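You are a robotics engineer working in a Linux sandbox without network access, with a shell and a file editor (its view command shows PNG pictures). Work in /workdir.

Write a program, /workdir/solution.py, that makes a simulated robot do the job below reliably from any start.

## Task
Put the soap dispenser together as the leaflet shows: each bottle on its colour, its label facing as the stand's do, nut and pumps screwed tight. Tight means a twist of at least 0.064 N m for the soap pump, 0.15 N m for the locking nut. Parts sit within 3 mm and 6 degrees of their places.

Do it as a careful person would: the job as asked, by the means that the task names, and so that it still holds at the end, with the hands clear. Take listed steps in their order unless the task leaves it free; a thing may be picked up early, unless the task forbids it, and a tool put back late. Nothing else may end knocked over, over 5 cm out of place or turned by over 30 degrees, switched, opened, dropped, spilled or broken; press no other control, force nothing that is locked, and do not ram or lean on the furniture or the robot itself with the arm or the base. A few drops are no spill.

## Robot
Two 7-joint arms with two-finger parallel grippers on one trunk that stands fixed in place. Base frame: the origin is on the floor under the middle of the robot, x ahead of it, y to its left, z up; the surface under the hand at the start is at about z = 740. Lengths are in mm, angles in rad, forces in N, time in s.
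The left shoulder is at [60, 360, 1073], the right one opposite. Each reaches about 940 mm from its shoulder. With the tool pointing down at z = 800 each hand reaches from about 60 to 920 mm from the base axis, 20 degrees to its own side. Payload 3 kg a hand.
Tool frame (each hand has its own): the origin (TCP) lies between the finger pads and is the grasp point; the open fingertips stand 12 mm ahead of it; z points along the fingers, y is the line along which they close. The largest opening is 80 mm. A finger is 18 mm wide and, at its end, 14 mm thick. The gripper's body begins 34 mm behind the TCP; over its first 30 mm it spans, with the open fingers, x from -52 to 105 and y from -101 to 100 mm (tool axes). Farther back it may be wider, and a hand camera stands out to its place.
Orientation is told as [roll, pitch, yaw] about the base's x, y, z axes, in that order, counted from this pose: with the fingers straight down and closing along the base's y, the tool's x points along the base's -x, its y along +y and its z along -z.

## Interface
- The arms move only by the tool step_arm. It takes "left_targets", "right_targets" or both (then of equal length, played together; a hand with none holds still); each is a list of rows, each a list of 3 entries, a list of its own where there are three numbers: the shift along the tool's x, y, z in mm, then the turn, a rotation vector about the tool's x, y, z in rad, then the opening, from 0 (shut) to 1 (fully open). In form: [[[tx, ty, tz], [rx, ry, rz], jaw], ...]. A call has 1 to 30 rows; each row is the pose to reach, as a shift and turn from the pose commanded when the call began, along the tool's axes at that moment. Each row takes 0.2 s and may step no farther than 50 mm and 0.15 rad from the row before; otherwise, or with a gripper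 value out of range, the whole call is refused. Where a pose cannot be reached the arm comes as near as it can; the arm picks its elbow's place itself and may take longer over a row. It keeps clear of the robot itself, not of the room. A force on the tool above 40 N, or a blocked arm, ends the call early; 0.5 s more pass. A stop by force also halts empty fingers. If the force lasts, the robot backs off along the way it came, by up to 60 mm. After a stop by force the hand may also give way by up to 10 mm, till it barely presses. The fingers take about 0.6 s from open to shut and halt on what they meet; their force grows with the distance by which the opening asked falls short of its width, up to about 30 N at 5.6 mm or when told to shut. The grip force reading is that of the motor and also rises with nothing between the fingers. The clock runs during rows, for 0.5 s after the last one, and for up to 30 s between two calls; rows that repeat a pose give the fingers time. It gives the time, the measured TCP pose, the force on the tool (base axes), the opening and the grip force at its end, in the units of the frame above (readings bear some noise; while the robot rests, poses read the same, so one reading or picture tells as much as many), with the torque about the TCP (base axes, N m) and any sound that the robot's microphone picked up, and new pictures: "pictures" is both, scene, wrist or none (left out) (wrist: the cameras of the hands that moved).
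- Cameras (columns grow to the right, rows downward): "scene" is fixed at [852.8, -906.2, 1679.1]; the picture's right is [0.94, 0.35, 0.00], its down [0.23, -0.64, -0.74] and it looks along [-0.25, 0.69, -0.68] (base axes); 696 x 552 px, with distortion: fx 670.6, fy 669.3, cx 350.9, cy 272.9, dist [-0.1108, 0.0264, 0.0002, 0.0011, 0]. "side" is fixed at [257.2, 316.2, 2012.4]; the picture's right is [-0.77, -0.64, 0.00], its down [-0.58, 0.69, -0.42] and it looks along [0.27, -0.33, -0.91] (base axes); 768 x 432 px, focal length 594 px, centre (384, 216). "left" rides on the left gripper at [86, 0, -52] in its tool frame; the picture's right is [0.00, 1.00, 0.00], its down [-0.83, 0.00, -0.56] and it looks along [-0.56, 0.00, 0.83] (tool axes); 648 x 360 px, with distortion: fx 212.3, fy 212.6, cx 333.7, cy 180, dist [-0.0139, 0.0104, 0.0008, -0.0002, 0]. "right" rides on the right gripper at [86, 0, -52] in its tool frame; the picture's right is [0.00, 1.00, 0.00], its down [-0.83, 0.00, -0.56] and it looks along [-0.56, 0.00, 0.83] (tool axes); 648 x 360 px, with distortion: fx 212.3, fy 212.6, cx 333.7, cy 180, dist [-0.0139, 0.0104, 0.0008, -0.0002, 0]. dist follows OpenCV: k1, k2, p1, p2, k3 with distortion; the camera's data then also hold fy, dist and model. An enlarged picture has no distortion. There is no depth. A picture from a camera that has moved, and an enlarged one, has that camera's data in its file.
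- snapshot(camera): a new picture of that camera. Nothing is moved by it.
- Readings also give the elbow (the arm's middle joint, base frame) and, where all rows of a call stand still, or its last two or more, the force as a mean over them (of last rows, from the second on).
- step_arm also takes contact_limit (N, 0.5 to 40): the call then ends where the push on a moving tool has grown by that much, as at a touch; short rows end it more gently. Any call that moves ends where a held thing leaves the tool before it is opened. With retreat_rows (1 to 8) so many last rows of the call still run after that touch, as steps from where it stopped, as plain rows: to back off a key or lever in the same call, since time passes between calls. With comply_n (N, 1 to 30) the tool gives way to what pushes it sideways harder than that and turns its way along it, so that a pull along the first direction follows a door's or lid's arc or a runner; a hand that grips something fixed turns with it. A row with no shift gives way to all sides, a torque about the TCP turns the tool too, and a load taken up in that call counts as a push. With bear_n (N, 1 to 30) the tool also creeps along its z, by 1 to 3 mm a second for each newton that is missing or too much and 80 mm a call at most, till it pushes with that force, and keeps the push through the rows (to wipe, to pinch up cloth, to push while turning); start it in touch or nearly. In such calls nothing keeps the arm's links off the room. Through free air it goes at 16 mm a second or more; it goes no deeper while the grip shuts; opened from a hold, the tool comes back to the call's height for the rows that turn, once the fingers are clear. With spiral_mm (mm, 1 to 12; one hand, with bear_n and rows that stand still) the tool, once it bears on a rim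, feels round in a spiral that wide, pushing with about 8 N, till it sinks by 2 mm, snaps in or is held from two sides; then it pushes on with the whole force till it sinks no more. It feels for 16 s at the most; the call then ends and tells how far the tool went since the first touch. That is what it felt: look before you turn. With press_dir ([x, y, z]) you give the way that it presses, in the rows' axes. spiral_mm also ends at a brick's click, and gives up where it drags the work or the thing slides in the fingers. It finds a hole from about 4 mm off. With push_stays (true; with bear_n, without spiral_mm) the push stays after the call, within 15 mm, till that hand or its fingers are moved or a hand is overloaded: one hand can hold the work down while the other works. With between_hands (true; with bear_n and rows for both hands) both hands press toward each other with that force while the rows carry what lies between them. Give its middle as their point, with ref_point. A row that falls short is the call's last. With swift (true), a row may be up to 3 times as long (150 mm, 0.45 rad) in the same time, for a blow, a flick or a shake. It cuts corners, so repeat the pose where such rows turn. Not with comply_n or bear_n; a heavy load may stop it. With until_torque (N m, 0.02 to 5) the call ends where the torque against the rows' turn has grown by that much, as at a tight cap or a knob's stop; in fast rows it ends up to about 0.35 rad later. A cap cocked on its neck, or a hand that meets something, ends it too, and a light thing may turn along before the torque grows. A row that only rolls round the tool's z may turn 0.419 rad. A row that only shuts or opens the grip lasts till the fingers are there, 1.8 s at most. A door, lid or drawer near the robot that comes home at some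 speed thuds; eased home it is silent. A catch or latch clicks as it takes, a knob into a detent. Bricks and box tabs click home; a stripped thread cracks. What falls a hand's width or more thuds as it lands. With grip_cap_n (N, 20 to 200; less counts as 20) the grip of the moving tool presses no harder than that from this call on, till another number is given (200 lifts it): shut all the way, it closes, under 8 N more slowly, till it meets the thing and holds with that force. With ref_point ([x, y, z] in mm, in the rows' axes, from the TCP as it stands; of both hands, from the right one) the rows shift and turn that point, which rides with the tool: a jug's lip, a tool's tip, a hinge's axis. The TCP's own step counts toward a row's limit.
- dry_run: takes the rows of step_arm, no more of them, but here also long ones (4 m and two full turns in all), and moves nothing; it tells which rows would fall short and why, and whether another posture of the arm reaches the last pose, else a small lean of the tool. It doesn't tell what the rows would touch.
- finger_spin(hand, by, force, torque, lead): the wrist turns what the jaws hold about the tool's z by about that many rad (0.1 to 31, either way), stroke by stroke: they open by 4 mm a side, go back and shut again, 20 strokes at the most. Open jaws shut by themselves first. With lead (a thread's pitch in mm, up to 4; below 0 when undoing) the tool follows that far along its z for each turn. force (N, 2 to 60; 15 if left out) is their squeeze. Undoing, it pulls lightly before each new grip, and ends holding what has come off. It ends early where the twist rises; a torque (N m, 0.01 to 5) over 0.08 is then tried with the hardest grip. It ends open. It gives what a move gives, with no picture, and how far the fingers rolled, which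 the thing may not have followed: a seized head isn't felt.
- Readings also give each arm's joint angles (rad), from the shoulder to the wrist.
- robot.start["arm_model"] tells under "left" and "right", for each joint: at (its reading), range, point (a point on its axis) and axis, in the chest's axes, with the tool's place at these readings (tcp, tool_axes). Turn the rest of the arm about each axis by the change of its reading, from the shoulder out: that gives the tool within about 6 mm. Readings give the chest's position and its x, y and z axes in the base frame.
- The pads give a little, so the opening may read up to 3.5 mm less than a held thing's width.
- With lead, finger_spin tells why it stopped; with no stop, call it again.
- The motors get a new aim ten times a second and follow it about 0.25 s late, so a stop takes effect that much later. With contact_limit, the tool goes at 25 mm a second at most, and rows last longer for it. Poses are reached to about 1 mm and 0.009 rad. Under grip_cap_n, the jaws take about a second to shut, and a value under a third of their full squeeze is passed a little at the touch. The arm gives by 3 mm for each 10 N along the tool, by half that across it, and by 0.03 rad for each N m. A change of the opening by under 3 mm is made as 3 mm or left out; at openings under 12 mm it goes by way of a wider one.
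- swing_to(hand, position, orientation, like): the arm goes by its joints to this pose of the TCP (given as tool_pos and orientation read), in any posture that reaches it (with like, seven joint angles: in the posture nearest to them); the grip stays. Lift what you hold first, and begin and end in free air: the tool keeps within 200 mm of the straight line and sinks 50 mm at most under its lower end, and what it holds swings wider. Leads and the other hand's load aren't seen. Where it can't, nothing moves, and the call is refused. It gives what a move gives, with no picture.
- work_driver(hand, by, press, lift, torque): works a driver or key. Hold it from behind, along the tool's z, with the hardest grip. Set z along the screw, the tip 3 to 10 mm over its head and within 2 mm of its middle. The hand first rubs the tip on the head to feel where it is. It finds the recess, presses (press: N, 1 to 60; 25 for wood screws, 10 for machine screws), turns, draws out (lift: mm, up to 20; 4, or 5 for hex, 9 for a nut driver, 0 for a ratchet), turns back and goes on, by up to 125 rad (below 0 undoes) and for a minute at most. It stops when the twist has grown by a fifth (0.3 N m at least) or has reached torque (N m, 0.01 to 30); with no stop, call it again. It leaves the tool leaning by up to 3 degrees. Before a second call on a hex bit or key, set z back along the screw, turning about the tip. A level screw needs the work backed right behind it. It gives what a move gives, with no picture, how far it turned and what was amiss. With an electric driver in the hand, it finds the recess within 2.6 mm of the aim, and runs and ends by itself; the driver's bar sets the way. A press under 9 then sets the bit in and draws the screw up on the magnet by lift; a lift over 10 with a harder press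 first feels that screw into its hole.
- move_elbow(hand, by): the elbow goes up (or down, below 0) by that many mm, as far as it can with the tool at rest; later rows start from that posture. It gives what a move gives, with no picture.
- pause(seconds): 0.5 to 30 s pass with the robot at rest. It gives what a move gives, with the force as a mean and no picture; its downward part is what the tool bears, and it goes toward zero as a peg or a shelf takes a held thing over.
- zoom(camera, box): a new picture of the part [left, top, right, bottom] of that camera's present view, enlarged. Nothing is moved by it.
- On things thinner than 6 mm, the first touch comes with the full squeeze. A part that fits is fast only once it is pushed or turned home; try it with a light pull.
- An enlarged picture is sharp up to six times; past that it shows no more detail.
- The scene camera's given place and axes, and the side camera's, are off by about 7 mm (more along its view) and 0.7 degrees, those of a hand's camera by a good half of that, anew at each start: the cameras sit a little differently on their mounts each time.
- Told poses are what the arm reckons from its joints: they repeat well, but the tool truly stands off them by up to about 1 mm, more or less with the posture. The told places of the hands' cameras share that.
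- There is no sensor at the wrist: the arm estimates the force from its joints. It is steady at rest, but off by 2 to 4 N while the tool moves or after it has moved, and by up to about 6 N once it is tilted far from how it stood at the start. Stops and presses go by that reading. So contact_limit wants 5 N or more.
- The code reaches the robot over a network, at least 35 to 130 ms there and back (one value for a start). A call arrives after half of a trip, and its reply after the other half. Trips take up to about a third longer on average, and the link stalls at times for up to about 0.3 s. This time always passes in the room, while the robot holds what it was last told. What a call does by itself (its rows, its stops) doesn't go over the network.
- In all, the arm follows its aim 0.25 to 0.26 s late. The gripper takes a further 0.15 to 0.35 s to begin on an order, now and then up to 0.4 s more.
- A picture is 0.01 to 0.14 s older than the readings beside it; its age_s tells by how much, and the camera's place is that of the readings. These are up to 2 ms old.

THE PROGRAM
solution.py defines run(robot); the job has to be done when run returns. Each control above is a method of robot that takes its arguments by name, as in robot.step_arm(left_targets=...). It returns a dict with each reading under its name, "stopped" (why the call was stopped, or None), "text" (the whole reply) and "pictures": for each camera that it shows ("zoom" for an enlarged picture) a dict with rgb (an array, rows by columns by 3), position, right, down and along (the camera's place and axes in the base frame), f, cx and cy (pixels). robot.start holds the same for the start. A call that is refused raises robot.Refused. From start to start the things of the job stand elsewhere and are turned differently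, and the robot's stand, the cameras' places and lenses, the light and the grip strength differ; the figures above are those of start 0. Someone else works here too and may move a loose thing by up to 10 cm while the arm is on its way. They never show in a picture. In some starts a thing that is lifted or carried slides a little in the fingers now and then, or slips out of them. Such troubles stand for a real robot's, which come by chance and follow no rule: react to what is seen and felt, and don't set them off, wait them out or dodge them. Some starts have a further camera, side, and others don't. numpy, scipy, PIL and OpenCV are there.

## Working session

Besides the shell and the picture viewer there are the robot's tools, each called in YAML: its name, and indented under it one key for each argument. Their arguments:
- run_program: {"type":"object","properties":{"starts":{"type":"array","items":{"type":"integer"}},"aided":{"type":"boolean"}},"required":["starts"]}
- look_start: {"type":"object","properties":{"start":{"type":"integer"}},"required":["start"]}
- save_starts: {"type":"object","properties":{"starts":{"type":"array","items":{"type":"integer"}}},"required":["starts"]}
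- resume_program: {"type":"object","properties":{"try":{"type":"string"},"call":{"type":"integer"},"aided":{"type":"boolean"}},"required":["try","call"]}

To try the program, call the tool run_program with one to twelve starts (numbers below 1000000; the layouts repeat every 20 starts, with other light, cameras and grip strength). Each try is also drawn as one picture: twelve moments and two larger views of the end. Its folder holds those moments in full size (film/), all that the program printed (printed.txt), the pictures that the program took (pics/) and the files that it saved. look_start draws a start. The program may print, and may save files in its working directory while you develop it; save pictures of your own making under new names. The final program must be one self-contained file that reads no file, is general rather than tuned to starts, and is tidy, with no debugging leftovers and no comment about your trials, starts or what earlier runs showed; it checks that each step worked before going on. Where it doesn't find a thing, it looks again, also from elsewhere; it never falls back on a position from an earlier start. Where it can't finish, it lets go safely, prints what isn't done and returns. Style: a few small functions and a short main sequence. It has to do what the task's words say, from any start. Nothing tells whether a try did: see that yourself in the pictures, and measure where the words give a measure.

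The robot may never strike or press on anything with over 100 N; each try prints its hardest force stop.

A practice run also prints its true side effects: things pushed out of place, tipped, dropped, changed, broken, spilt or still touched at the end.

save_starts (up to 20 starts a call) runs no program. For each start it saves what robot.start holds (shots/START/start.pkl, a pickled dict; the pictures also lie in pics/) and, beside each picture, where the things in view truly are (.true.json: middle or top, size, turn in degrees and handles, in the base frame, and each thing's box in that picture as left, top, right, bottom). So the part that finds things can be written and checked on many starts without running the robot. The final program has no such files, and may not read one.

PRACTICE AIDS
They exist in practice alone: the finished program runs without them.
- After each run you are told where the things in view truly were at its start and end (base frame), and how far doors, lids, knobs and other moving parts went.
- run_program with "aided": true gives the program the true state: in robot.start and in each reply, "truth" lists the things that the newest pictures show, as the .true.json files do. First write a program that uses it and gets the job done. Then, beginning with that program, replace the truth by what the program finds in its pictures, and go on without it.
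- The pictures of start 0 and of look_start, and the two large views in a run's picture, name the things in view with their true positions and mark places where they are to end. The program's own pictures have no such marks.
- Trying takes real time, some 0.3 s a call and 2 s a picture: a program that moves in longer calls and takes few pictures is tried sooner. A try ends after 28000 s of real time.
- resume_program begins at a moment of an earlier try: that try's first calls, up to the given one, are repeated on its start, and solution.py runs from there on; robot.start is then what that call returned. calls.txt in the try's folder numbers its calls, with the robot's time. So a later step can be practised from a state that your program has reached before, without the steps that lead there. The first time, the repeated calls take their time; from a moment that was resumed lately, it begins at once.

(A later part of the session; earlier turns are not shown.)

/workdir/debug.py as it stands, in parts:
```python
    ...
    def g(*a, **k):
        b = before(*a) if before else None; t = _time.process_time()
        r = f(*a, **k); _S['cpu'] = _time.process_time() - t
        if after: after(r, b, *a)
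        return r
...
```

```bash
cd /workdir && cat src/e_plan.py; cat build.sh; cat lg.sh; cat drop2.py
```

```text
# ---------------------------------------------------------------- planning

TABLE = 740
TABLE_TOP = pose(TABLE * Z), [block(2000, 2000, -300, 0)]
CLEAR = TABLE + 195     # a height above everything but the leaflet
BLOCKED = 100           # what a pose costs at least if it touches something or is out of reach
PUSH = 30               # how far spreading fingers push a part
LEEWAY = np.array([5, 9, 3, 0.14, 0.17, 0.14])      # how far the open hand may stand off a grip


def balls(prisms, small=2.0, step=7):
    """Balls (x, y, z, radius) that line prisms."""
    found = []
    for x, y, z0, z1, a, b, r in prisms:
        half = np.array([a, b, (z1 - z0) / 2])
        radius = min(max(r, small), half.min())
        cells = grid(*(np.linspace(-1, 1, int(np.ceil(2 * h / max(step, radius))) + 1) for h in half - radius))
        centres = cells[abs(cells).max(1) == 1] * (half - radius) + (x, y, (z0 + z1) / 2)
        found.append(np.c_[centres, np.full(len(centres), radius)])
    return np.vstack(found)


FINGER_BALLS = balls(fingers(0), 1, 9)
HAND_BALLS = np.r_[FINGER_BALLS, balls([block(20, 101, -42, -34)], 4, 11), balls(HAND[1:3], 3, 14),
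                   balls([HAND[0], *HAND[3:]], 20), np.insert(outline(rod(40, -111, -111), step=9)[0], 3, 4, 1)]


def hand_balls(T, opening, load=None):
    """The centres and radii of the balls of a hand and its load (in the tool's frame), for a batch of poses."""
    own = HAND_BALLS
    if load:
        extra = balls(load[1], 4, 14)
        own = np.r_[own, np.c_[carry(load[0], extra[:, :3]), extra[:, 3]]]
    side = np.sign(own[:, 1]) * (np.arange(len(own)) < len(FINGER_BALLS))
    return carry(T, own[:, :3] + np.multiply.outer(opening, np.outer(side / 2, Y))), own[:, 3]


def risk(centres, radii, bodies, rises=(0,)):
    """A cost for each set of balls that grows as they near bodies, there or on their way straight up."""
    cost, (x, y, z) = np.zeros(len(centres)), np.float32(np.moveaxis(centres, -1, 0)).copy()
    reach = np.float32(radii + 15)
    for T, prisms in bodies:
        corners = carry(T, np.vstack([grid((u - a, u + a), (v - b, v + b), ends) for u, v, *ends, a, b, _ in prisms]))
        low, high, gap = corners.min(0), corners.max(0), np.full(len(centres), 15.0)
        sets, near = np.nonzero((x > low[0] - reach) & (x < high[0] + reach) & (y > low[1] - reach) & (y < high[1] + reach)
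                                & (z < high[2] + reach) & (cost < 4 * BLOCKED)[:, None])
        for rise in rises:
            gaps = distance(centres[sets, near] + rise * Z, [(T, prisms)]) - radii[near]
            np.minimum.at(gap, sets, gaps)
            sets, near = sets[gap[sets] > -8], near[gap[sets] > -8]
        cost += (3 if prisms is GROUND else 10) * (1 / gap.clip(1) - 1 / 15) + (gap < 1) * (BLOCKED + 20 * (1 - gap))
    return cost


def hand_risk(T, opening, bodies):
    opening, cost = np.broadcast_to(opening, len(T)), np.full(len(T), np.inf)
    downward = np.flatnonzero(T[:, 2, 2] < -0.25)
    for some in np.array_split(downward, len(downward) // 400 + 1):
        cost[some] = risk(*hand_balls(T[some], opening[some]), bodies, (0, 10, 22, 40, 70)) + 2 * (1 + T[some, 2, 2])
    return cost


def posture_cost(arm, q, room, bodies):
    """What speaks against postures: joints near their ends, or a forearm near something."""
    cramp = np.where(room > 0.1, 0.6 / room.clip(0.1), BLOCKED + 10 + 3000 * (-room).clip(0))
    return cramp + risk(arm.chain.forearm(q), np.full(6, 75), bodies)


def reaching(arm, T, cost, bodies, count=150):
    """The costs of the cheapest tool poses with those of the arm's postures added, and these postures."""
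    chosen = np.argsort(cost)[:min(count, (cost < 4 * BLOCKED).sum())]
    total, q = np.full(len(T), np.inf), np.zeros((len(T), 7))
    q[chosen], room = arm.chain.solve(T[chosen])
    total[chosen] = cost[chosen] + posture_cost(arm, q[chosen], room, bodies)
    return total, q


@dataclass
class Grip:
    T: np.ndarray       # the tool's pose in the part's frame
    width: float
    cost: float
    firm: bool          # whether it holds the part truly enough to fit it
    skew: float = 0     # how far the shutting fingers are to turn the part
    off: np.ndarray = field(default_factory=lambda: np.zeros(6))    # how the open hand stands off T
    spare: float = 9    # how much wider than needed it opens

    @property
    def opening(self):
        return self.width + self.spare + 2 * abs(self.off[1])

    @property
    def taking(self):
        return self.T @ pose(self.off[:3], self.off[3:] + self.skew * Z) if self.skew or self.off.any() else self.T

    def holding(self, taking):
        """The tool's pose in the part's frame once the shutting fingers have drawn the part straight."""
        off = inverse(self.T) @ taking
        return self.T @ pose(off[:3, 3] * (1, 0, 1), turn_of(off) * Y)


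def side_grips(height, width, back, spins, tilts, cost=0.0, firm=True, roll=0, skew=0):
    """Grips across a part's axis, with the tool tilted away from that axis."""
    tools = pose(height * Z) @ attitudes(spins, np.add(tilts, 180), roll) @ pose(-back * Z)
    return [Grip(T, width, cost, firm, np.radians(skew)) for T in tools]


def grips(shape, T):
    """All the ways to hold a part that has this pose."""
    up = T[2, :3]
    level = ROUND + np.degrees(np.arctan2(up[1], up[0]))
    slant = np.outer((-1, 1), (8, 20, 35, 45, 55, 65, 75, 90, 105, 115, 125, 135)).ravel()
    if shape is BAR:
        return [Grip(pose(y * Y) @ grip.T, 51.5, abs(y) / 10, True, off=np.r_[aside * Y, 0, 0, 0])
                for y in (0, -31, 31, -85, 85) for aside in (-9, 0, 9) for grip in side_grips(15.5, 0, 0, (90, 270), 0)]
    if shape is NUT:
        steep = np.r_[0, slant[abs(slant) < 60]]
        if abs(up[2]) < 0.5:
            return side_grips(7.5, 24, 7.5, level, slant, 2) + [
                grip for width, roll in ((28, 0), (24, 90)) for skew in (0, -30, 30) for grip in
                side_grips(7.5, width, 7.5, level, (-120, -90, -60, 60, 90, 120), 4 + abs(skew) / 8, False, roll, skew)]
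        return (side_grips(7.5, 24, 7.5, level, 0) + side_grips(7.5, 24, 7.5, level, slant, 2)
                + side_grips(12, 24, 7.5, level, steep, 3) + side_grips(3, 24, 7.5, level, steep + 180, 3))
    if shape is PUMP:
        collar = side_grips(85, 30, 4.5, level, 0) + side_grips(85, 30, 4.5, level, slant, 1)
        if up[2] > 0.7:
            return collar
        lengthwise = [grip for skew in (0, -15, 15, -28, 28) for grip in
                      side_grips(95.5, 41 + abs(skew) / 4, 16.5, level, (-90, 90), 3 + abs(skew) / 5, False, 90, skew)]
        tube = [grip for height in (63, 46, 28, 10) for skew in (0, -25, 25) for grip in
                side_grips(height, 5 + abs(skew) / 3, 8, level[::12], slant, 8 + abs(skew) / 6 - height / 20, False, 0, skew)]
        return collar + lengthwise + tube
    return (side_grips(90, 42, 4, ROUND[::6], 0) + side_grips(113, 22, 3, level, 0, 5)
            + [grip for height in (90, 78, 50, 20, 6) for grip in side_grips(height, 42, 4, ROUND[::6], slant, 2 + abs(height - 78) / 20)])


def shunning(part, tools):
    """A cost for tool poses that are like those of grips that failed."""
    return sum(10 * np.exp(-np.square((tools - failed) / (0.6, 0.6, 0.6, 15)).sum((1, 2))) for failed in part.failures)


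def taking_costs(part, options, bodies, arms):
    """For each arm, what it costs to take the part by each of the grips, and its postures there."""
    tools = part.T @ [grip.taking for grip in options]
    cost = hand_risk(tools, [grip.opening for grip in options], [*bodies, part.body]) + 4 * abs(tools[:, 2, 1])
    if options[0].width == 0:
        cost = np.maximum(cost, hand_risk(tools, 80, bodies))
    cost += [grip.cost + 2 * np.square(grip.off / LEEWAY).sum() for grip in options]
    return map(np.array, zip(*(reaching(arm, tools, cost + shunning(part, tools), bodies) for arm in arms)))


def eased(part, options, bodies, arms):
    """Grips that are a little off the best of these, so as to get at a part in a tight spot."""
    random = np.random.default_rng(len(part.failures))

    def varied(grip, stride):
        step = random.normal(0, stride, 7)
        return replace(grip, off=np.clip(grip.off + step[:6] * LEEWAY, -LEEWAY, LEEWAY), spare=np.clip(grip.spare + 6 * step[6], 3, 14))

    families = [[grip] for grip in options]
    for keep, stride in ((24, 0.5), (18, 0.4), (12, 0.3), (8, 0.2), (6, 0.15), (4, 0.1), (4, 0)):
        cost, _ = taking_costs(part, sum(families, []), bodies, arms)
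        cost = cost.min(0).reshape(len(families), -1)
        options = [families[i][cost[i].argmin()] for i in np.argsort(cost.min(1))[:keep]]
        families = [[varied(grip, size) for size in np.linspace(0, 1.4 * stride, 360 // keep)] for grip in options]
    return options


@dataclass
class Move:
    arm: "Arm"
    grip: Grip
    goal: np.ndarray        # where the part is to stand
    postures: tuple         # the arm's, as it takes the part and as it sets it down
    cost: float


def access(part, bodies, arms):
    """What it costs at least to take a part, up to the cost of a blocked grip."""
    return min(next(taking_costs(part, grips(part.shape, part.T), bodies, arms)).min(), BLOCKED)


def parting(part, width, fitting):
    """How wide the hand opens to leave a part. A standing pump's nozzle has to pass between the pads."""
    return 48 if fitting and part.shape is PUMP else width + 9


def plan_move(part, goals, bodies, arms, fitting):
    """The cheapest way to take a part and set it at one of the goals, or None."""
    options = [grip for grip in grips(part.shape, part.T) if grip.firm or not fitting]
    options = [grip for goal in goals[:1] for grip, cost in zip(options, hand_risk(
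        goal @ [grip.T for grip in options], [grip.opening for grip in options], [TABLE_TOP])) if cost < 2 * BLOCKED]
    if not options:
        return None
    costs, starts = taking_costs(part, options, bodies, arms)
    if costs.min() > 16 and not fitting:
        options = eased(part, options, bodies, arms)
        costs, starts = taking_costs(part, options, bodies, arms)
    chosen = np.argsort(costs.min(0))[:np.clip((costs.min(0) < BLOCKED).sum(), 1, 1500 // len(goals))]
    which, where = grid(chosen, range(len(goals))).astype(int).T
    tools = np.vstack([goals @ options[i].holding(options[i].taking) for i in chosen])
    setting = hand_risk(tools, [parting(part, options[i].width, fitting) for i in which], bodies)
    moves = []
    for arm, cost, start in zip(arms, costs, starts):
        total, end = reaching(arm, tools, cost[which] + setting, bodies)
        total += 0.3 * abs(start[which] - arm.joints).max(1) + 0.3 * abs(start[which] - end).max(1)
        best = total.argmin()
        moves.append(Move(arm, options[which[best]], goals[where[best]], (start[which[best]], end[best]), total[best]))
    return min((move for move in moves if move.cost < BLOCKED), key=lambda move: move.cost, default=None)


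def pushes(part, ahead):
    """Grips of no width that set the shut fingers behind a part: spreading them pushes it ahead."""
    aside, found = np.cross(Z, ahead), []
    tools = attitudes(np.degrees(np.arctan2(aside[1], aside[0])) + np.array([0, 180]), np.arange(144, 217, 12))
    for off, height in grid((0, -5, 5, -10, 10), (9, 14, 23, 34)):
        line = (*part.middle[:2], part.hull[:, 2].min() + height) + off * aside - np.outer(range(150), ahead)
        for rear in line[distance(line, [part.body]) < 0][-1:]:
            found += [Grip(T, 0, abs(off) / 3 + (height + back) / 10, False) for back in (23, 31)
                      for T in inverse(part.T) @ pose(rear - back * ahead) @ tools @ pose(-7 * Z)]
    return found


def plan_push(part, bodies, arms):
    """The cheapest way to push a part toward where it is easier to take, or None."""
    def gap(shift):
        return distance(part.hull + shift, [body for body in bodies if body[1] is not GROUND]).min()

    def prospect(way):
        undoing = way @ part.pushed < -PUSH ** 2 / 3
        return undoing, sum(access(replace(part, T=pose(times * way) @ part.T), bodies, arms) for times in (1, 2, 4))

    ways = [way for way in point(attitudes(ROUND[::2]), PUSH * X) if min(gap(way / 2), gap(way)) > min(gap(0), 0) - 4]
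    for way in sorted(ways, key=prospect):
        options = eased(part, pushes(part, unit(way)), bodies, arms)
        costs, starts = taking_costs(part, options, bodies, arms)
        arm, best = np.unravel_index(costs.argmin(), costs.shape)
        if costs.min() < BLOCKED:
            return Move(arms[arm], options[best], pose(way) @ part.T, (starts[arm, best],), costs.min())
    return None


def resting_places(part, board, bodies, tilt):
    """Poses at free spots of the table where a part may be set down with its axis at that angle from the vertical."""
    axis = part.T[:3, 2]
    tipping = spun(unit(np.cross(Z, axis + 1e-3 * X)), tilt - np.arccos(axis[2].clip(-1, 1)))
    attitude = tipping @ pose(turn=turn_of(part.T)) @ pose(np.negative(part.shape.middle))
    spots = np.r_[grid((-280, -260, -240), np.arange(-440, 441, 20), 0), grid(np.arange(-220, 0, 20), (-440, -400, 400, 440), 0)]
    spots = carry(board, spots) * (1, 1, 0) + (TABLE - carry(attitude, part.shape.hull)[:, 2].min()) * Z
    others = [body for body in bodies if body[1] is not GROUND]
    liking = distance(spots, others).clip(0, 160) - abs(spots[:, 0] - 520) / 8 - abs(spots[:, 1] - part.T[1, 3]) / 12
    places = (pose(spots[apart(spots, liking, 110, 4)])[:, None] @ attitudes(ROUND[::2]) @ attitude).reshape(-1, 4, 4)
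    hulls = carry(places, part.shape.hull)
    return places[(distance(hulls, others).min(1) > 30) & (distance(hulls, [(board, GROUND[1:])]).min(1) > 20)]


def way_up(arm, T, q, bodies):
    """The pose and posture by which the arm best comes to T from the clear height, or leaves it."""
    centres, radii = arm.balls(T)
    shifts = grid((0, -35, -70), (0, -45, 45), max(0, CLEAR - (centres[:, 2] - radii).min()))
    q, room = arm.chain.follow(np.tile(q, (len(shifts), 1)), pose(shifts) @ T, 14)
    cost = posture_cost(arm, q, room, bodies) + length(shifts[:, :2]) / 12
    cost += np.max([risk(*arm.balls(pose(share * shifts) @ T), bodies) for share in (0.2, 0.4, 0.6, 0.8, 1)], 0)
    return pose(shifts[cost.argmin()]) @ T, q[cost.argmin()]


def way_out(arm, bodies):
    """The pose to which the open hand best backs away from a part: along its fingers, straight up or in between."""
    shifts = 30 * unit(np.linspace(-arm.aim[:3, 2], Z, 4))
    cost = np.max([risk(*arm.balls(pose(share * shifts) @ arm.aim), bodies) for share in (0.25, 0.5, 0.75)], 0)
    cost += risk(*arm.balls(pose(shifts) @ arm.aim), bodies, (0, 10, 22, 40)) + np.linspace(0, 2, 4)
    return pose(shifts[cost.argmin()]) @ arm.aim


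def detour(arm, end, bodies):
    """No posture if the straight swing from the arm's posture to the end is clear, else one to swing through."""
    def cost(*postures):
        q = np.vstack([np.linspace(a, b, 4 + int(6 * abs(b - a).max()))[1:] for a, b in zip(postures, postures[1:])])[:-1]
        tools = arm.chain.forward(q)[0]
        centres, radii = arm.balls(tools)
        sag = tools[[0, -1], 2, 3].min() - tools[:, 2, 3]
        return (risk(centres, radii + 8, bodies) + risk(arm.chain.forearm(q), np.full(6, 75), bodies) + sag.clip(0) / 5).max()

    if cost(arm.joints, end) < 5:
        return []
    middle = (arm.joints + end) / 2
    shifts = grid((0, -80, -160), 0, (50, 120, 200))
    vias, _ = arm.chain.follow(np.tile(middle, (len(shifts), 1)), pose(shifts) @ arm.chain.forward(middle[None])[0])
    return [vias[np.argmin([cost(arm.joints, via, end) for via in vias] + length(shifts) / 100)]]
#!/bin/bash
# build.sh [final]
cd /workdir; cat src/[a-h]_*.py > solution.py; [ "$1" = final ] || cat debug.py $1 >> solution.py; python3 -m py_compile solution.py && wc -l solution.py
#!/bin/bash
# lg.sh run_start t0 t1 [width]
awk -v a=$2 -v b=$3 '$1>=a && $1<=b' /workdir/runs/$1/log.txt | tr -s ' ' | sed 's/; the commanded pose is now the measured one//; s/\[ /[/g; s/ \]/]/g; s/locking //; s/stops so far[^N]*N//; s/the force on the tool changed by as much as was asked/TOUCH/; s/ bottle//' | cut -c1-${4:-170}

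# ---- dev: let parts go once each, near their seats
_hover = Bench.hover
def hover(s, arm, T, q, *but):
    p = but and but[0]
    if p and arm.load and s.loose[0] is p and p is not s.bar and p is not s.bottles[0] and p is not s.bottles[1] and not getattr(p, 'dropped', 0) \
            and length((point(T @ arm.load[0], p.shape.middle) - s.seat(p)[:3, 3])[:2]) < 10:
        p.dropped = True
        rg = np.random.default_rng(int(s.arms[0].lens['rgb'].sum()) + len(s.loose))
        T2, q2 = way_up(arm, T, q, s.bodies(*but))
        way = (arm.T - T2)[:3, 3] * (1, 1, 0)
        T2 = pose(unit(way) * rg.uniform(8, 75)) @ T2
        s.travel(arm, T2, arm.chain.follow(q2[None], T2[None])[0][0], *but)
        at = point(arm.T @ arm.load[0], p.shape.middle) - s.stand.T[:3, 3]
        arm.set_jaws(arm.width + 20); arm.set_jaws(0)
        _log('DROP', p.name, at)
        raise Mishap('the held thing left the tool')
    return _hover(s, arm, T, q, *but)
Bench.hover = hover
_persist = persist
def persist(name, tries, *a): return _persist(name, min(tries, 11), *a)
```

```bash
cd /workdir && ls runs | tail -15; grep -n "finger_spin" runs/034_start22/log.txt | cut -c1-400
```

```text
033_start77
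033_start78
033_start79
034_start0
034_start10
034_start13
034_start16
034_start17
034_start18
034_start22
034_start3
034_start4
034_start5
034_start6
034_start9
```

```bash
cd /workdir && grep -n -i "spin" runs/034_start22/log.txt | cut -c1-300 | head; cat debug.py
```

```text
# ================= development only
import time as _time, traceback as _tb, pickle as _pk, sys as _sys
np.set_printoptions(suppress=True, linewidth=250, precision=1)
_S = dict(t=0, n=0, truth=[], views=[], bench=None)
_F = open('log.txt', 'w')
def _log(*a): print(f"{_S['t']:.0f}", *a, file=_F, flush=True)
def _d(A, B, mid=(0, 0, 0)): return f"d{point(B, mid) - point(A, mid)} r{np.degrees(turn_of(B @ inverse(A)))}"
def _p(T, mid=(0, 0, 0)): return f"{point(T, mid)} tilt{np.degrees(np.arccos(T[2, 2].clip(-1, 1))):.0f} yaw{np.degrees(np.arctan2(T[1, 0], T[0, 0])):.0f}"
def _tr(part):
    key = part.name.split()[0] if 'bottle' in part.name else part.name.split()[-1]
    c = [t for t in _S['truth'] if key in t['name']]
    if not c or part.T is None: return ''
    t = min(c, key=lambda t: length(part.middle - t['centre']))
    return f"TRUE {t['centre']} y{t['yaw']:.0f} t{t['tilt']:.0f}"
_call = Arm.call
def call(self, control, **k):
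    try: r = _call(self, control, **k)
    except Mishap as e: _log('REFUSED', control, str(e)[:300]); raise
    _S['t'] = r.get('time_s', _S['t']); _S['n'] += 1
    if control == 'zoom': _S['truth'] = r.get('truth', [])
    else:
        extra = [l[:200] for l in r['text'].split('\n') if not l.startswith(('left_', 'right_', 'chest', 'time')) and 'joints allow' not in l]
        o = {a: b for a, b in k.items() if a in ('contact_limit', 'until_torque', 'spiral_mm')}
        _log(' .', _S['n'], self.name[0], control[:5], len(k.get(self.name + '_targets', [])), *o, self.T[:3, 3], 'e', self.T[:3, 3] - ((self.aim @ pose(*k[self.name + '_targets'][-1][:2]))[:3, 3] if control == 'step_arm' else k.get('position', self.T[:3, 3])), 'F', self.read('contact_force'), 'Tz', self.read('torque')[2], 'w', self.width, 'g%.0f' % self.read('finger_force'), 'j7 %.1f' % self.joints[6], *extra)
    return r
Arm.call = call
_vi = View.__init__
def vi(self, picture, arm, wide):
    _vi(self, picture, arm, wide); self.n = len(_S['views'])
    _S['views'].append(dict({k: v for k, v in picture.items() if k != 'rgb'}, hand=arm.name, wide=wide, tool=arm.T, width=arm.width, truth=_S['truth'], call=_S['n'],
                            things=[(t.T, t.lost or t not in _S['bench'].things) for t in _S['all']], stand=(_S['bench'].stand.T, _S['bench'].stand.shape.solids, _S['bench'].stand.shape.edges), load=arm.load and arm.load[0]))
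View.__init__ = vi
_mi = Mishap.__init__
def mi(self, *a): _mi(self, *a); _log('MISHAP', *a)
Mishap.__init__ = mi
def _wrap(owner, name, after=None, before=None):
    f = owner[name] if isinstance(owner, dict) else getattr(owner, name)
    def g(*a, **k):
        b = before(*a) if before else None; t = _time.process_time()
        r = f(*a, **k); _S['cpu'] = _time.process_time() - t
        if after: after(r, b, *a)
        return r
    owner.__setitem__(name, g) if isinstance(owner, dict) else setattr(owner, name, g)
_G = globals()
_wrap(Bench, '__init__', lambda r, b, s, robot: _S.update(bench=s, all=s.things[1:]))
_wrap(_G, 'align', lambda r, b, *a: _S.update(share=round(float(r[1]), 2), step=r[0], hist=_S.get('hist', [])[-4:] + [(r[0], round(float(r[1]), 2))]))
_wrap(_G, 'find', lambda r, b, *a: _S.update(score=round(float(r[1]), 2)))
_wrap(_G, 'calibrate', lambda r, b, T, v, arms, *a: _log('calibrate', _p(r[0]), _d(T, r[0]), round(r[1], 2), [a.mount[:3, 3] for a in arms], len(v)))
_wrap(_G, 'zero_on_pads', lambda r, b, *a: _log('pads', np.round(_S['step'], 2).tolist(), _S['share']))
_wrap(Bench, 'spot', lambda r, b, s, t, *a: _log('spot', t.name, r, _S['score'], t.T is not None and _p(t.T, t.shape.middle), 'cpu %.1f' % _S['cpu']))
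_wrap(_G, 'orient', lambda r, b, sh, T, *a: _log('orient', _p(r[0], sh.middle), 'sure %.2f' % r[1]))
_wrap(Bench, 'search', None, lambda s, t: _log('SEARCH', t.name))
_wrap(_G, 'plan_move', lambda m, b, p, g, bo, ar, fit_: _log('plan', p.name, 'fit' if fit_ else 'stage', len(g), 'cpu %.1f' % _S['cpu'], m and f"{m.arm.name} w{m.grip.width:.0f} tilt{np.degrees(np.arccos(-(p.T @ m.grip.taking)[2, 2])):.0f}>{np.degrees(np.arccos(-(m.goal @ m.grip.T)[2, 2].clip(-1,1))):.0f} off{m.grip.off * (1, 1, 1, 57, 57, 57)} cost {m.cost:.1f} to {_p(m.goal, p.shape.middle)}"))
_rf = Bench.refit
def rf(s, p, v):
    T = p.T
    try: _rf(s, p, v)
    finally: _log('refit', _sys._getframe(1).f_code.co_name, p.name, 'v', [x.n for x in v], 'share', _S['share'], _p(p.T, p.shape.middle), _d(T, p.T, p.shape.middle), _tr(p))
Bench.refit = rf
_wrap(_G, 'check_load', lambda v, b, s, p, a: _log('inhand', p.name, 'v', len(_S['views']) - 1, 'share', _S['hist'][-2][1], _S['share'], _S['hist'][-1][0] * (1, 1, 1, 57, 57, 57), 'kept' if b is a.load else 'UPDATED', _p(p.T, p.shape.middle), _tr(p)), lambda s, p, a: a.load)
_wrap(Bench, 'spot_at_seat', lambda r, b, s, t, *a: _log('atseat', t.name, r, _S['share']))
for _n in ('tighten_nut', 'tighten_pump'): _wrap(_G, _n, lambda r, b, *a: _log('TIGHTEN', r))
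_wrap(_G, 'screw', lambda r, b, s, p: _log('screwed', p.name, r, _tr(p)))
_wrap(_G, 'install', lambda r, b, s, p: (_log('INSTALL', p.name, r), _dump()))
def _dump():
    b = _S['bench']; _pk.dump(dict(views=_S['views'], stand=b.board, mounts={a.name: a.mount for a in b.arms}), open('V.pkl', 'wb'))
_run = run
def run(robot):
    try: _run(robot)
    except Exception: _log(_tb.format_exc()); print(_tb.format_exc()[-100:])
    _dump(); print('t', _S['t'], 'calls', _S['n'], 'mishaps', open('log.txt').read().count('MISHAP'))
_wrap(_G, 'plan_push', lambda m, b, p, *a: _log('plan', p.name, 'push', 0, 'cpu %.1f' % _S['cpu'], m and f"{m.arm.name} wP way{(m.goal - p.T)[:2, 3]} open{m.grip.opening:.0f} cost {m.cost:.1f} from {_p(p.T, p.shape.middle)}"))
```

```bash
cd /workdir && grep -n " finge " runs/034_start22/log.txt | cut -c1-420 | tr -s ' '; t=$(grep " finge " runs/034_start22/log.txt | head -1 | cut -d' ' -f1); ./lg.sh 034_start22 $((t-20)) $((t+90)) 220
```

```text
377:591 . 413 l finge 0 [751.8 -6.9 877.5] e [0. 0. 0.] F [-2.5 -0.5 0.7] Tz -0.06 w 37.8 g0 j7 -1.3 fingers rolled: 0.367 strokes: 2 stopped: the twist at the wrist rose to the torque asked for
379:620 . 415 l finge 0 [746.5 -12.9 878.8] e [0. 0. 0.] F [-1.5 -1.8 -0.1] Tz 0.13 w 38.1 g0 j7 -0.6 fingers rolled: 2.147 strokes: 4 stopped: the twist at the wrist rose to the torque asked for
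574 . 409 l step_ 11 until_torque [754.1 -8.2 877.9] e [0.3 -0.2 -0.] F [-1.4 -2. 1.7] Tz -0.01 w 23.4 g28 j7 -2.8
576 . 410 l step_ 1 [754.2 -8.1 877.9] e [0.4 -0.1 -0.] F [-1.1 -2.1 1.] Tz -0.03 w 34.5 g0 j7 -2.8
577 . 411 l step_ 6 [753.8 -7.4 878.] e [0. 0.6 0.1] F [-0.7 -1.3 0.9] Tz 0.06 w 34.5 g0 j7 -0.9
578 . 412 l step_ 1 [753.8 -7.6 878.1] e [0. 0.4 0.2] F [-1.1 -1.8 1.4] Tz 0.04 w 34.5 g0 j7 -0.9
591 . 413 l finge 0 [751.8 -6.9 877.5] e [0. 0. 0.] F [-2.5 -0.5 0.7] Tz -0.06 w 37.8 g0 j7 -1.3 fingers rolled: 0.367 strokes: 2 stopped: the twist at the wrist rose to the torque asked for
592 . 414 l step_ 1 [752.7 -7.2 877.5] e [-1.1 0.8 -0.4] F [-5.8 3.5 3.] Tz -0.09 w 38.7 g2 j7 -1.3
620 . 415 l finge 0 [746.5 -12.9 878.8] e [0. 0. 0.] F [-1.5 -1.8 -0.1] Tz 0.13 w 38.1 g0 j7 -0.6 fingers rolled: 2.147 strokes: 4 stopped: the twist at the wrist rose to the torque asked for
620 TIGHTEN True
621 . 416 l step_ 4 [746.6 -12.7 878.9] e [0.1 0.2 0.1] F [-2. -0.5 0.5] Tz -0.19 w 38.1 g0 j7 -1.8
622 . 417 l step_ 1 [746.5 -12.9 879.1] e [0. 0. 0.3] F [-2.1 -0.4 0.6] Tz -0.2 w 38.1 g0 j7 -1.8
624 . 418 l step_ 4 [746.3 -13.1 909.2] e [-0.2 -0.3 0.4] F [-1.9 0. 0.7] Tz 0.03 w 38.1 g0 j7 -1.8
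624 . 419 l step_ 1 [746.3 -12.9 928.6] e [-0.2 -0.1 -0.2] F [-1. -1.3 0.5] Tz -0.03 w 38.1 g0 j7 -1.8
625 . 421 l step_ 1 [746.9 -12.7 947.3] e [0.4 0.1 0.2] F [-1.8 -1.8 1.8] Tz 0.11 w 38.1 g0 j7 -1.9
625 MISHAP the nut isn't where it was
625 refit withdraw nut v [167, 168] share 0.38 [753.6 -7.7 872.1] tilt0 yaw-0 d[0. 0. 0.] r[-0. 0. 0.] TRUE [746.0, -11.0, 873.0] y103 t0
625 SEARCH nut
628 . 423 l swing 0 [656.8 376.7 1100.8] e [0.3 -0.5 -0.2] F [-1.7 -1. 0.2] Tz -0.12 w 38.1 g0 j7 -1.5
631 . 424 l swing 0 [329.8 559.9 1079.8] e [-0.2 -0.1 -0.2] F [-1.6 -1.5 0.1] Tz -0.03 w 38.1 g0 j7 -1.1
635 . 425 r swing 0 [628.3 -373.7 1148.7] e [-0.7 -0.5 0.2] F [-0.6 0.1 1.7] Tz 0.04 w 9.9 g0 j7 0.1
637 . 426 r swing 0 [674.1 73.2 1068.2] e [-0.4 -0.7 0.1] F [-1. -1.4 1.4] Tz -0.09 w 9.9 g0 j7 1.4
640 . 429 r swing 0 [651. -57.2 1068.] e [-0.2 -0.2 -0.1] F [-0.1 0.1 1.1] Tz 0.01 w 9.9 g0 j7 0.0
644 . 432 r swing 0 [768.3 -120.3 1068.6] e [0.2 0. 0.5] F [0.2 -1.6 -0.6] Tz -0.02 w 9.9 g0 j7 -1.4
646 . 435 r swing 0 [698.3 2.5 1067.7] e [0.1 -0.5 -0.4] F [0. -1.2 1.7] Tz 0.09 w 9.9 g0 j7 -2.4
648 . 438 r swing 0 [726.3 -57.5 1067.9] e [0.3 -0.6 -0.2] F [-0.1 1.2 0.2] Tz -0.1 w 9.9 g0 j7 -3.5
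648 spot nut True 0.42 [745.9 -10.7 871.6] tilt3 yaw-18 cpu 5.6
648 orient [745.9 -10.7 871.6] tilt3 yaw-18 sure 0.95
648 plan nut fit 24 cpu 0.7 right w24 tilt5>8 off[0. 0. 0. 0. 0. 0.] cost 7.8 to [753.6 -7.7 878.1] tilt0 yaw-15
656 . 441 r step_ 1 [726.1 -57.1 1067.9] e [0.1 -0.2 -0.2] F [-0.7 1.3 0.4] Tz -0.1 w 33.0 g0 j7 -3.5
658 . 442 r swing 0 [745.6 -11.5 947.7] e [0.1 -0.7 -0.] F [-0.4 -2.1 0.3] Tz 0.14 w 33.0 g0 j7 -3.0
658 refit close_in nut v [179] share 0.57 [746.1 -10.8 871.7] tilt0 yaw-18 d[0.1 -0.2 0.1] r[0.9 -2.4 0.7] TRUE [746.0, -11.0, 873.0] y103 t0
659 . 444 r step_ 2 [744.8 -11.5 928.8] e [-0.3 -0.3 0.1] F [-1.2 0.8 1.6] Tz 0.17 w 33.0 g0 j7 -3.0
659 refit close_in nut v [179, 180] share 0.58 [746.1 -11. 871.9] tilt0 yaw-16 d[0. -0.1 0.2] r[-0. -0. 1.4] TRUE [746.0, -11.0, 873.0] y103 t0
660 . 446 r step_ 1 [744.7 -11.2 928.8] e [-0.4 0.2 0.1] F [-0.3 -0.3 1.] Tz 0.17 w 33.0 g0 j7 -3.0
662 . 447 r step_ 9 contact_limit [745.2 -11.3 883.8] e [0.1 0.1 -0.] F [-0.9 -1.9 0.] Tz 0.07 w 33.0 g0 j7 -3.0
664 . 448 r step_ 1 [745.2 -11.4 883.6] e [0.1 -0. -0.2] F [-0.4 -2.1 0.2] Tz 0.14 w 24.0 g28 j7 -3.0
665 . 449 r step_ 4 [743.8 -10.8 925.] e [-1.3 0.6 -3.8] F [-2.4 3.6 -13.3] Tz 0.03 w 24.0 g28 j7 -3.0
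666 . 450 r step_ 1 [745.6 -11.7 955.8] e [0.5 -0.3 1.4] F [-1.1 -0.6 0.2] Tz -0.09 w 0.0 g22 j7 -3.0 stopped in row 1 (right hand): the held thing left the tool
666 MISHAP stopped in row 1 (right hand): the held thing left the tool
667 . 451 r step_ 1 [745.9 -11.7 955.7] e [0.3 0. -0.1] F [-0.1 -2. 0.2] Tz -0.09 w 0.0 g22 j7 -3.0
668 . 452 r step_ 1 [745.8 -11.6 955.7] e [0.2 0.1 -0.1] F [-0.1 -2. 0.2] Tz -0.09 w 9.9 g0 j7 -3.0
669 . 453 r step_ 3 [676. -57.2 955.6] e [0.4 -0.5 -0.2] F [-1.6 -1.8 1.4] Tz -0.05 w 9.9 g0 j7 -3.0
669 SEARCH nut
676 . 454 r swing 0 [668.2 70.2 1068.1] e [0.5 0. 0.] F [-0.9 -2.1 0.] Tz -0.1 w 9.9 g0 j7 1.4
678 . 457 r swing 0 [644.8 -60.7 1067.7] e [0.4 0. -0.4] F [-0.9 0. 1.3] Tz -0.01 w 9.9 g0 j7 0.0
681 . 460 r swing 0 [761.7 -124.1 1068.5] e [0.4 -0. 0.4] F [-0.2 -2.2 0.4] Tz 0.1 w 9.9 g0 j7 -1.4
```

```bash
cd /workdir && cat > t36.py <<'E'
import re,glob,sys,numpy as np
# drift of the tool during finger_spin
for f in sorted(glob.glob('runs/03[1-9]_*/log.txt')+glob.glob('runs/02[78]_*/log.txt')):
    prev=None; out=[]
    for l in open(f):
        m=re.match(r'(\d+)\s+\. (\d+) (\w) (\w+) (\d+) [a-z_ ]*\[([^\]]*)\] e \[([^\]]*)\] F \[([^\]]*)\]',l)
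        if not m: continue
        p=np.array(m[6].split(),float); F=np.array(m[8].split(),float); t=int(m[1])
        if m[4]=='finge':
            out.append(f"{np.linalg.norm((p-prev)[:2]):.1f}/{t-tp}s{'T' if 'torque asked' in l else ('!' if 'force' in l else '-')}")
        prev=p; tp=t
    print(f.split('/')[1], *out)
E
python3 t36.py
```

```text
027_start32 0.4/16sT 0.1/13sT
027_start33 0.5/14sT 0.1/12sT
027_start34 0.1/13sT 0.1/12sT
027_start35 0.5/13sT 0.3/13sT
027_start36 0.4/17sT 0.6/16sT
027_start37 0.3/15sT 0.3/13sT
027_start38 0.4/13sT 0.2/13sT
027_start39 0.3/10s- 0.6/19s- 0.2/26s- 0.2/19s- 0.5/25sT 0.3/13sT 0.3/13sT
027_start42 0.5/20s- 0.7/30s- 2.0/27s- 2.7/19s- 0.4/27s- 0.1/13sT 0.1/13sT
027_start47 0.8/16sT 0.2/15sT
028_start22 0.4/18s- 0.5/19s- 0.1/19s- 4.9/18s! 3.5/19s- 0.1/19s- 0.5/18s- 0.5/19s- 1.9/15sT 0.5/13sT
028_start26 0.1/14sT 0.1/12sT
028_start27 0.5/15sT 0.2/18sT
028_start29 0.5/17sT 0.0/13sT
028_start30 0.1/14sT 0.1/12sT
028_start31 0.3/13sT 0.0/13sT
028_start50 0.0/14sT 0.1/12sT
028_start51 0.1/14sT 0.0/13sT
028_start52 0.9/19s- 0.0/21s- 0.0/21s- 0.0/20s- 0.2/21s- 0.3/14sT 0.1/12sT
028_start53 0.4/14sT 0.1/13sT
028_start54 0.1/18sT 0.1/13sT
028_start55 1.1/14sT 0.1/13sT
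031_start56 0.5/17sT 0.1/12sT
031_start57 0.4/17sT 1.1/13sT
031_start58 0.4/14sT 0.1/13sT
031_start59 0.1/12sT 0.1/13sT
031_start60 0.2/13sT 0.5/15sT
031_start61 0.9/17sT 0.5/13sT
031_start62 0.4/21s- 0.8/20s- 1.2/20s- 1.3/31s- 0.9/29s- 0.3/20s- 0.3/21s- 0.8/20s- 0.6/20s- 0.2/20s- 0.3/13sT 0.4/21s- 0.7/21s- 1.2/20s- 0.8/21s- 0.6/20s- 0.9/21s- 0.8/22s- 0.4/13sT 0.4/12sT
031_start63 0.4/13sT 0.0/12sT
031_start64 1.2/16sT 1.4/12sT
031_start65 0.1/13sT 0.3/12sT
031_start66 0.2/13sT 0.1/13sT
031_start67 0.3/16sT 0.4/13sT
033_start62 0.2/20s- 0.2/16sT 1.2/16sT 0.4/9s-
033_start68 1.4/4s! 3.5/18s- 0.3/14sT 0.9/13sT 1.2/12sT
033_start70 0.5/19sT 0.5/13sT
033_start71 0.4/14sT 0.7/12sT
033_start72 0.1/13sT 0.3/13sT
033_start73 0.3/14sT 0.1/13sT
033_start74 0.1/12sT 0.3/13sT
033_start75 0.7/21s- 0.3/14sT 0.1/14sT 0.2/12sT
033_start76 0.6/13sT 0.0/13sT
033_start77 0.5/21s- 0.9/14sT 0.6/28sT 0.0/12sT
033_start78 0.8/15sT 0.1/13sT
033_start79 0.3/13sT 0.1/12sT
034_start0 0.5/15sT 0.1/12sT
034_start10 0.6/20s- 0.1/13sT 0.2/13sT 0.1/18s-
034_start13 1.6/20s- 0.3/13sT 1.7/36sT 1.9/8s-
034_start16 0.4/13sT 0.2/13sT
034_start17 0.0/12sT 0.5/13sT
034_start18 0.9/14sT 0.3/13sT
034_start22 2.1/13sT 8.4/28sT
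034_start3 0.6/13sT 0.9/13sT
034_start4
034_start5 0.1/14sT 0.5/12sT
034_start6 0.9/14sT 0.9/13sT
034_start9 0.2/12sT 0.1/12sT
```

```bash
cd /workdir && awk '$1>=560' runs/034_start4/log.txt | grep -v "  \. " | grep -E "plan|MISHAP|DROP|spot|INSTALL" | tr -s ' ' | cut -c1-190
cat > t37.py <<'E'
import re,glob,sys,numpy as np
# change of Fz at lifts
out=[]
for f in sorted(glob.glob('runs/03[1-9]_*/log.txt')+glob.glob('runs/02[78]_*/log.txt')):
    H=[]
    for l in open(f):
        m=re.match(r'(\d+)\s+\. (\d+) (\w) (\w+) (\d+) ([a-z_ ]*)\[([^\]]*)\] e \[([^\]]*)\] F \[([^\]]*)\] Tz \S+ w (\S+) g(\d+)',l)
        if not m: continue
        H.append((np.array(m[7].split(),float),np.array(m[9].split(),float),float(m[10]),int(m[11]),m[6],int(m[1])))
        if len(H)>2 and 'contact' in H[-3][4] and H[-2][3]>10 and H[-3][3]<8 and H[-1][0][2]-H[-2][0][2]>20:
            out.append((H[-1][1][2]-H[-2][1][2],H[-1][1][2],H[-1][2],f,H[-1][5]))
out.sort()
print(len(out))
for o in out[:8]: print(o)
out.sort(key=lambda o:o[1])
for o in out[:8]: print(o)
E
python3 t37.py
```

```text
574 spot locking nut False 0.0 [ 647.5 -223.6 942.3] tilt0 yaw45 cpu 8.6
574 MISHAP the locking nut isn't to be seen
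597 spot stand True 0.22 [654.6 -40.8 761.9] tilt0 yaw-0 cpu 7.6
623 spot locking nut True 0.27 [ 647.9 -219.5 759.1] tilt5 yaw14 cpu 3.8
623 plan locking nut fit 24 cpu 0.2 None
623 plan locking nut stage 48 cpu 1.2 None
623 plan locking nut stage 48 cpu 0.9 None
623 plan locking nut stage 48 cpu 0.9 None
623 plan pump stage 38 cpu 0.2 right w41 tilt0>0 off[0. 0. 0. 0. 0. 0.] cost 14.7 to [414.6 19.5 755. ] tilt90 yaw-31
635 MISHAP the pump isn't where it was
658 spot pump True 0.53 [ 724.3 -221.3 765.5] tilt91 yaw-103 cpu 3.9
658 plan locking nut fit 24 cpu 0.4 None
658 plan locking nut stage 48 cpu 1.8 None
658 plan locking nut stage 48 cpu 1.4 None
658 plan locking nut stage 48 cpu 1.4 None
658 plan pump stage 40 cpu 2.6 right w45 tilt14>15 off[-1.2 -9. -1.3 -0.6 1.3 -0.2] cost 17.5 to [414.6 19.5 755. ] tilt90 yaw-13
683 MISHAP the fingers didn't get hold of the pump
705 spot pump True 0.53 [ 721.6 -222.8 766.2] tilt94 yaw134 cpu 3.3
705 plan locking nut fit 24 cpu 0.3 None
705 plan locking nut stage 48 cpu 1.6 None
705 plan locking nut stage 48 cpu 1.1 None
705 plan locking nut stage 48 cpu 1.0 None
705 plan pump stage 38 cpu 1.7 right w41 tilt14>15 off[ 1.6 9. -1.7 0.2 -1.7 1.4] cost 18.4 to [414.6 19.5 755. ] tilt90 yaw-89
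736 MISHAP stopped (right hand): the held thing left the tool; the commanded pose is now the measured one
753 spot pump True 0.58 [374.9 140.4 754.9] tilt90 yaw50 cpu 3.2
753 plan locking nut fit 24 cpu 0.3 None
753 plan locking nut stage 48 cpu 1.6 None
753 plan locking nut stage 48 cpu 1.1 None
753 plan locking nut stage 48 cpu 1.0 None
753 plan pump stage 41 cpu 0.4 left w30 tilt25>25 off[0. 0. 0. 0. 0. 0.] cost 5.9 to [ 414.4 -160.5 755. ] tilt90 yaw-81
800 INSTALL locking nut False
800 plan locking nut fit 24 cpu 0.3 None
800 plan locking nut stage 48 cpu 1.8 None
800 plan locking nut stage 48 cpu 1.2 None
800 plan locking nut stage 48 cpu 1.2 None
800 plan pump stage 46 cpu 0.4 right w41 tilt30>30 off[0. 0. 0. 0. 0. 0.] cost 10.7 to [ 634. -440.8 754.9] tilt90 yaw-111
840 INSTALL locking nut False
840 plan locking nut fit 24 cpu 0.2 None
840 plan locking nut stage 48 cpu 1.0 None
840 plan locking nut stage 48 cpu 0.7 None
840 plan locking nut stage 48 cpu 0.6 None
840 plan locking nut push 0 cpu 4.8 right wP way[-30. 0.] open19 cost 9.0 from [ 647.9 -219.5 759.1] tilt5 yaw14
865 INSTALL locking nut False
881 spot locking nut True 0.26 [ 628.6 -218.3 759.6] tilt8 yaw3 cpu 2.7
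881 plan locking nut fit 24 cpu 0.2 None
881 plan locking nut stage 48 cpu 1.1 right w24 tilt12>8 off[ 1.3 9. 0.8 8. -4.4 -4.7] cost 29.1 to [395.1 339.5 747.5] tilt0 yaw123
896 INSTALL locking nut False
896 plan locking nut fit 24 cpu 0.4 None
896 plan locking nut stage 48 cpu 1.6 right w24 tilt13>8 off[-1.1 9. -2.9 8. 2.1 -2.8] cost 18.7 to [395.1 339.5 747.5] tilt0 yaw127
905 INSTALL locking nut False
905 plan locking nut fit 24 cpu 0.3 None
905 plan locking nut stage 48 cpu 1.8 right w24 tilt13>20 off[ 1.5 9. -0.5 8. -9.2 -5.4] cost 24.6 to [395.1 339.5 747.5] tilt0 yaw135
914 INSTALL locking nut False
914 MISHAP at the locking nut: stopped (right hand): the held thing left the tool; the commanded pose is now the measured one
784
(np.float64(-21.9), np.float64(-17.9), 23.7, 'runs/034_start22/log.txt', 860)
(np.float64(-18.5), np.float64(-18.7), 20.1, 'runs/034_start22/log.txt', 749)
(np.float64(-18.0), np.float64(-17.0), 20.7, 'runs/034_start22/log.txt', 901)
(np.float64(-17.3), np.float64(-13.9), 24.6, 'runs/034_start22/log.txt', 941)
(np.float64(-13.5), np.float64(-13.3), 24.0, 'runs/034_start22/log.txt', 665)
(np.float64(-8.1), np.float64(-6.1), 4.6, 'runs/034_start18/log.txt', 1061)
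(np.float64(-6.300000000000001), np.float64(-1.9), 4.2, 'runs/027_start38/log.txt', 614)
(np.float64(-6.0), np.float64(-5.6), 4.2, 'runs/031_start58/log.txt', 558)
(np.float64(-18.5), np.float64(-18.7), 20.1, 'runs/034_start22/log.txt', 749)
(np.float64(-21.9), np.float64(-17.9), 23.7, 'runs/034_start22/log.txt', 860)
(np.float64(-18.0), np.float64(-17.0), 20.7, 'runs/034_start22/log.txt', 901)
(np.float64(-17.3), np.float64(-13.9), 24.6, 'runs/034_start22/log.txt', 941)
(np.float64(-13.5), np.float64(-13.3), 24.0, 'runs/034_start22/log.txt', 665)
(np.float64(-8.1), np.float64(-6.1), 4.6, 'runs/034_start18/log.txt', 1061)
(np.float64(-6.0), np.float64(-5.6), 4.2, 'runs/031_start58/log.txt', 558)
(np.float64(-2.8999999999999995), np.float64(-5.1), 41.7, 'runs/034_start5/log.txt', 143)
```

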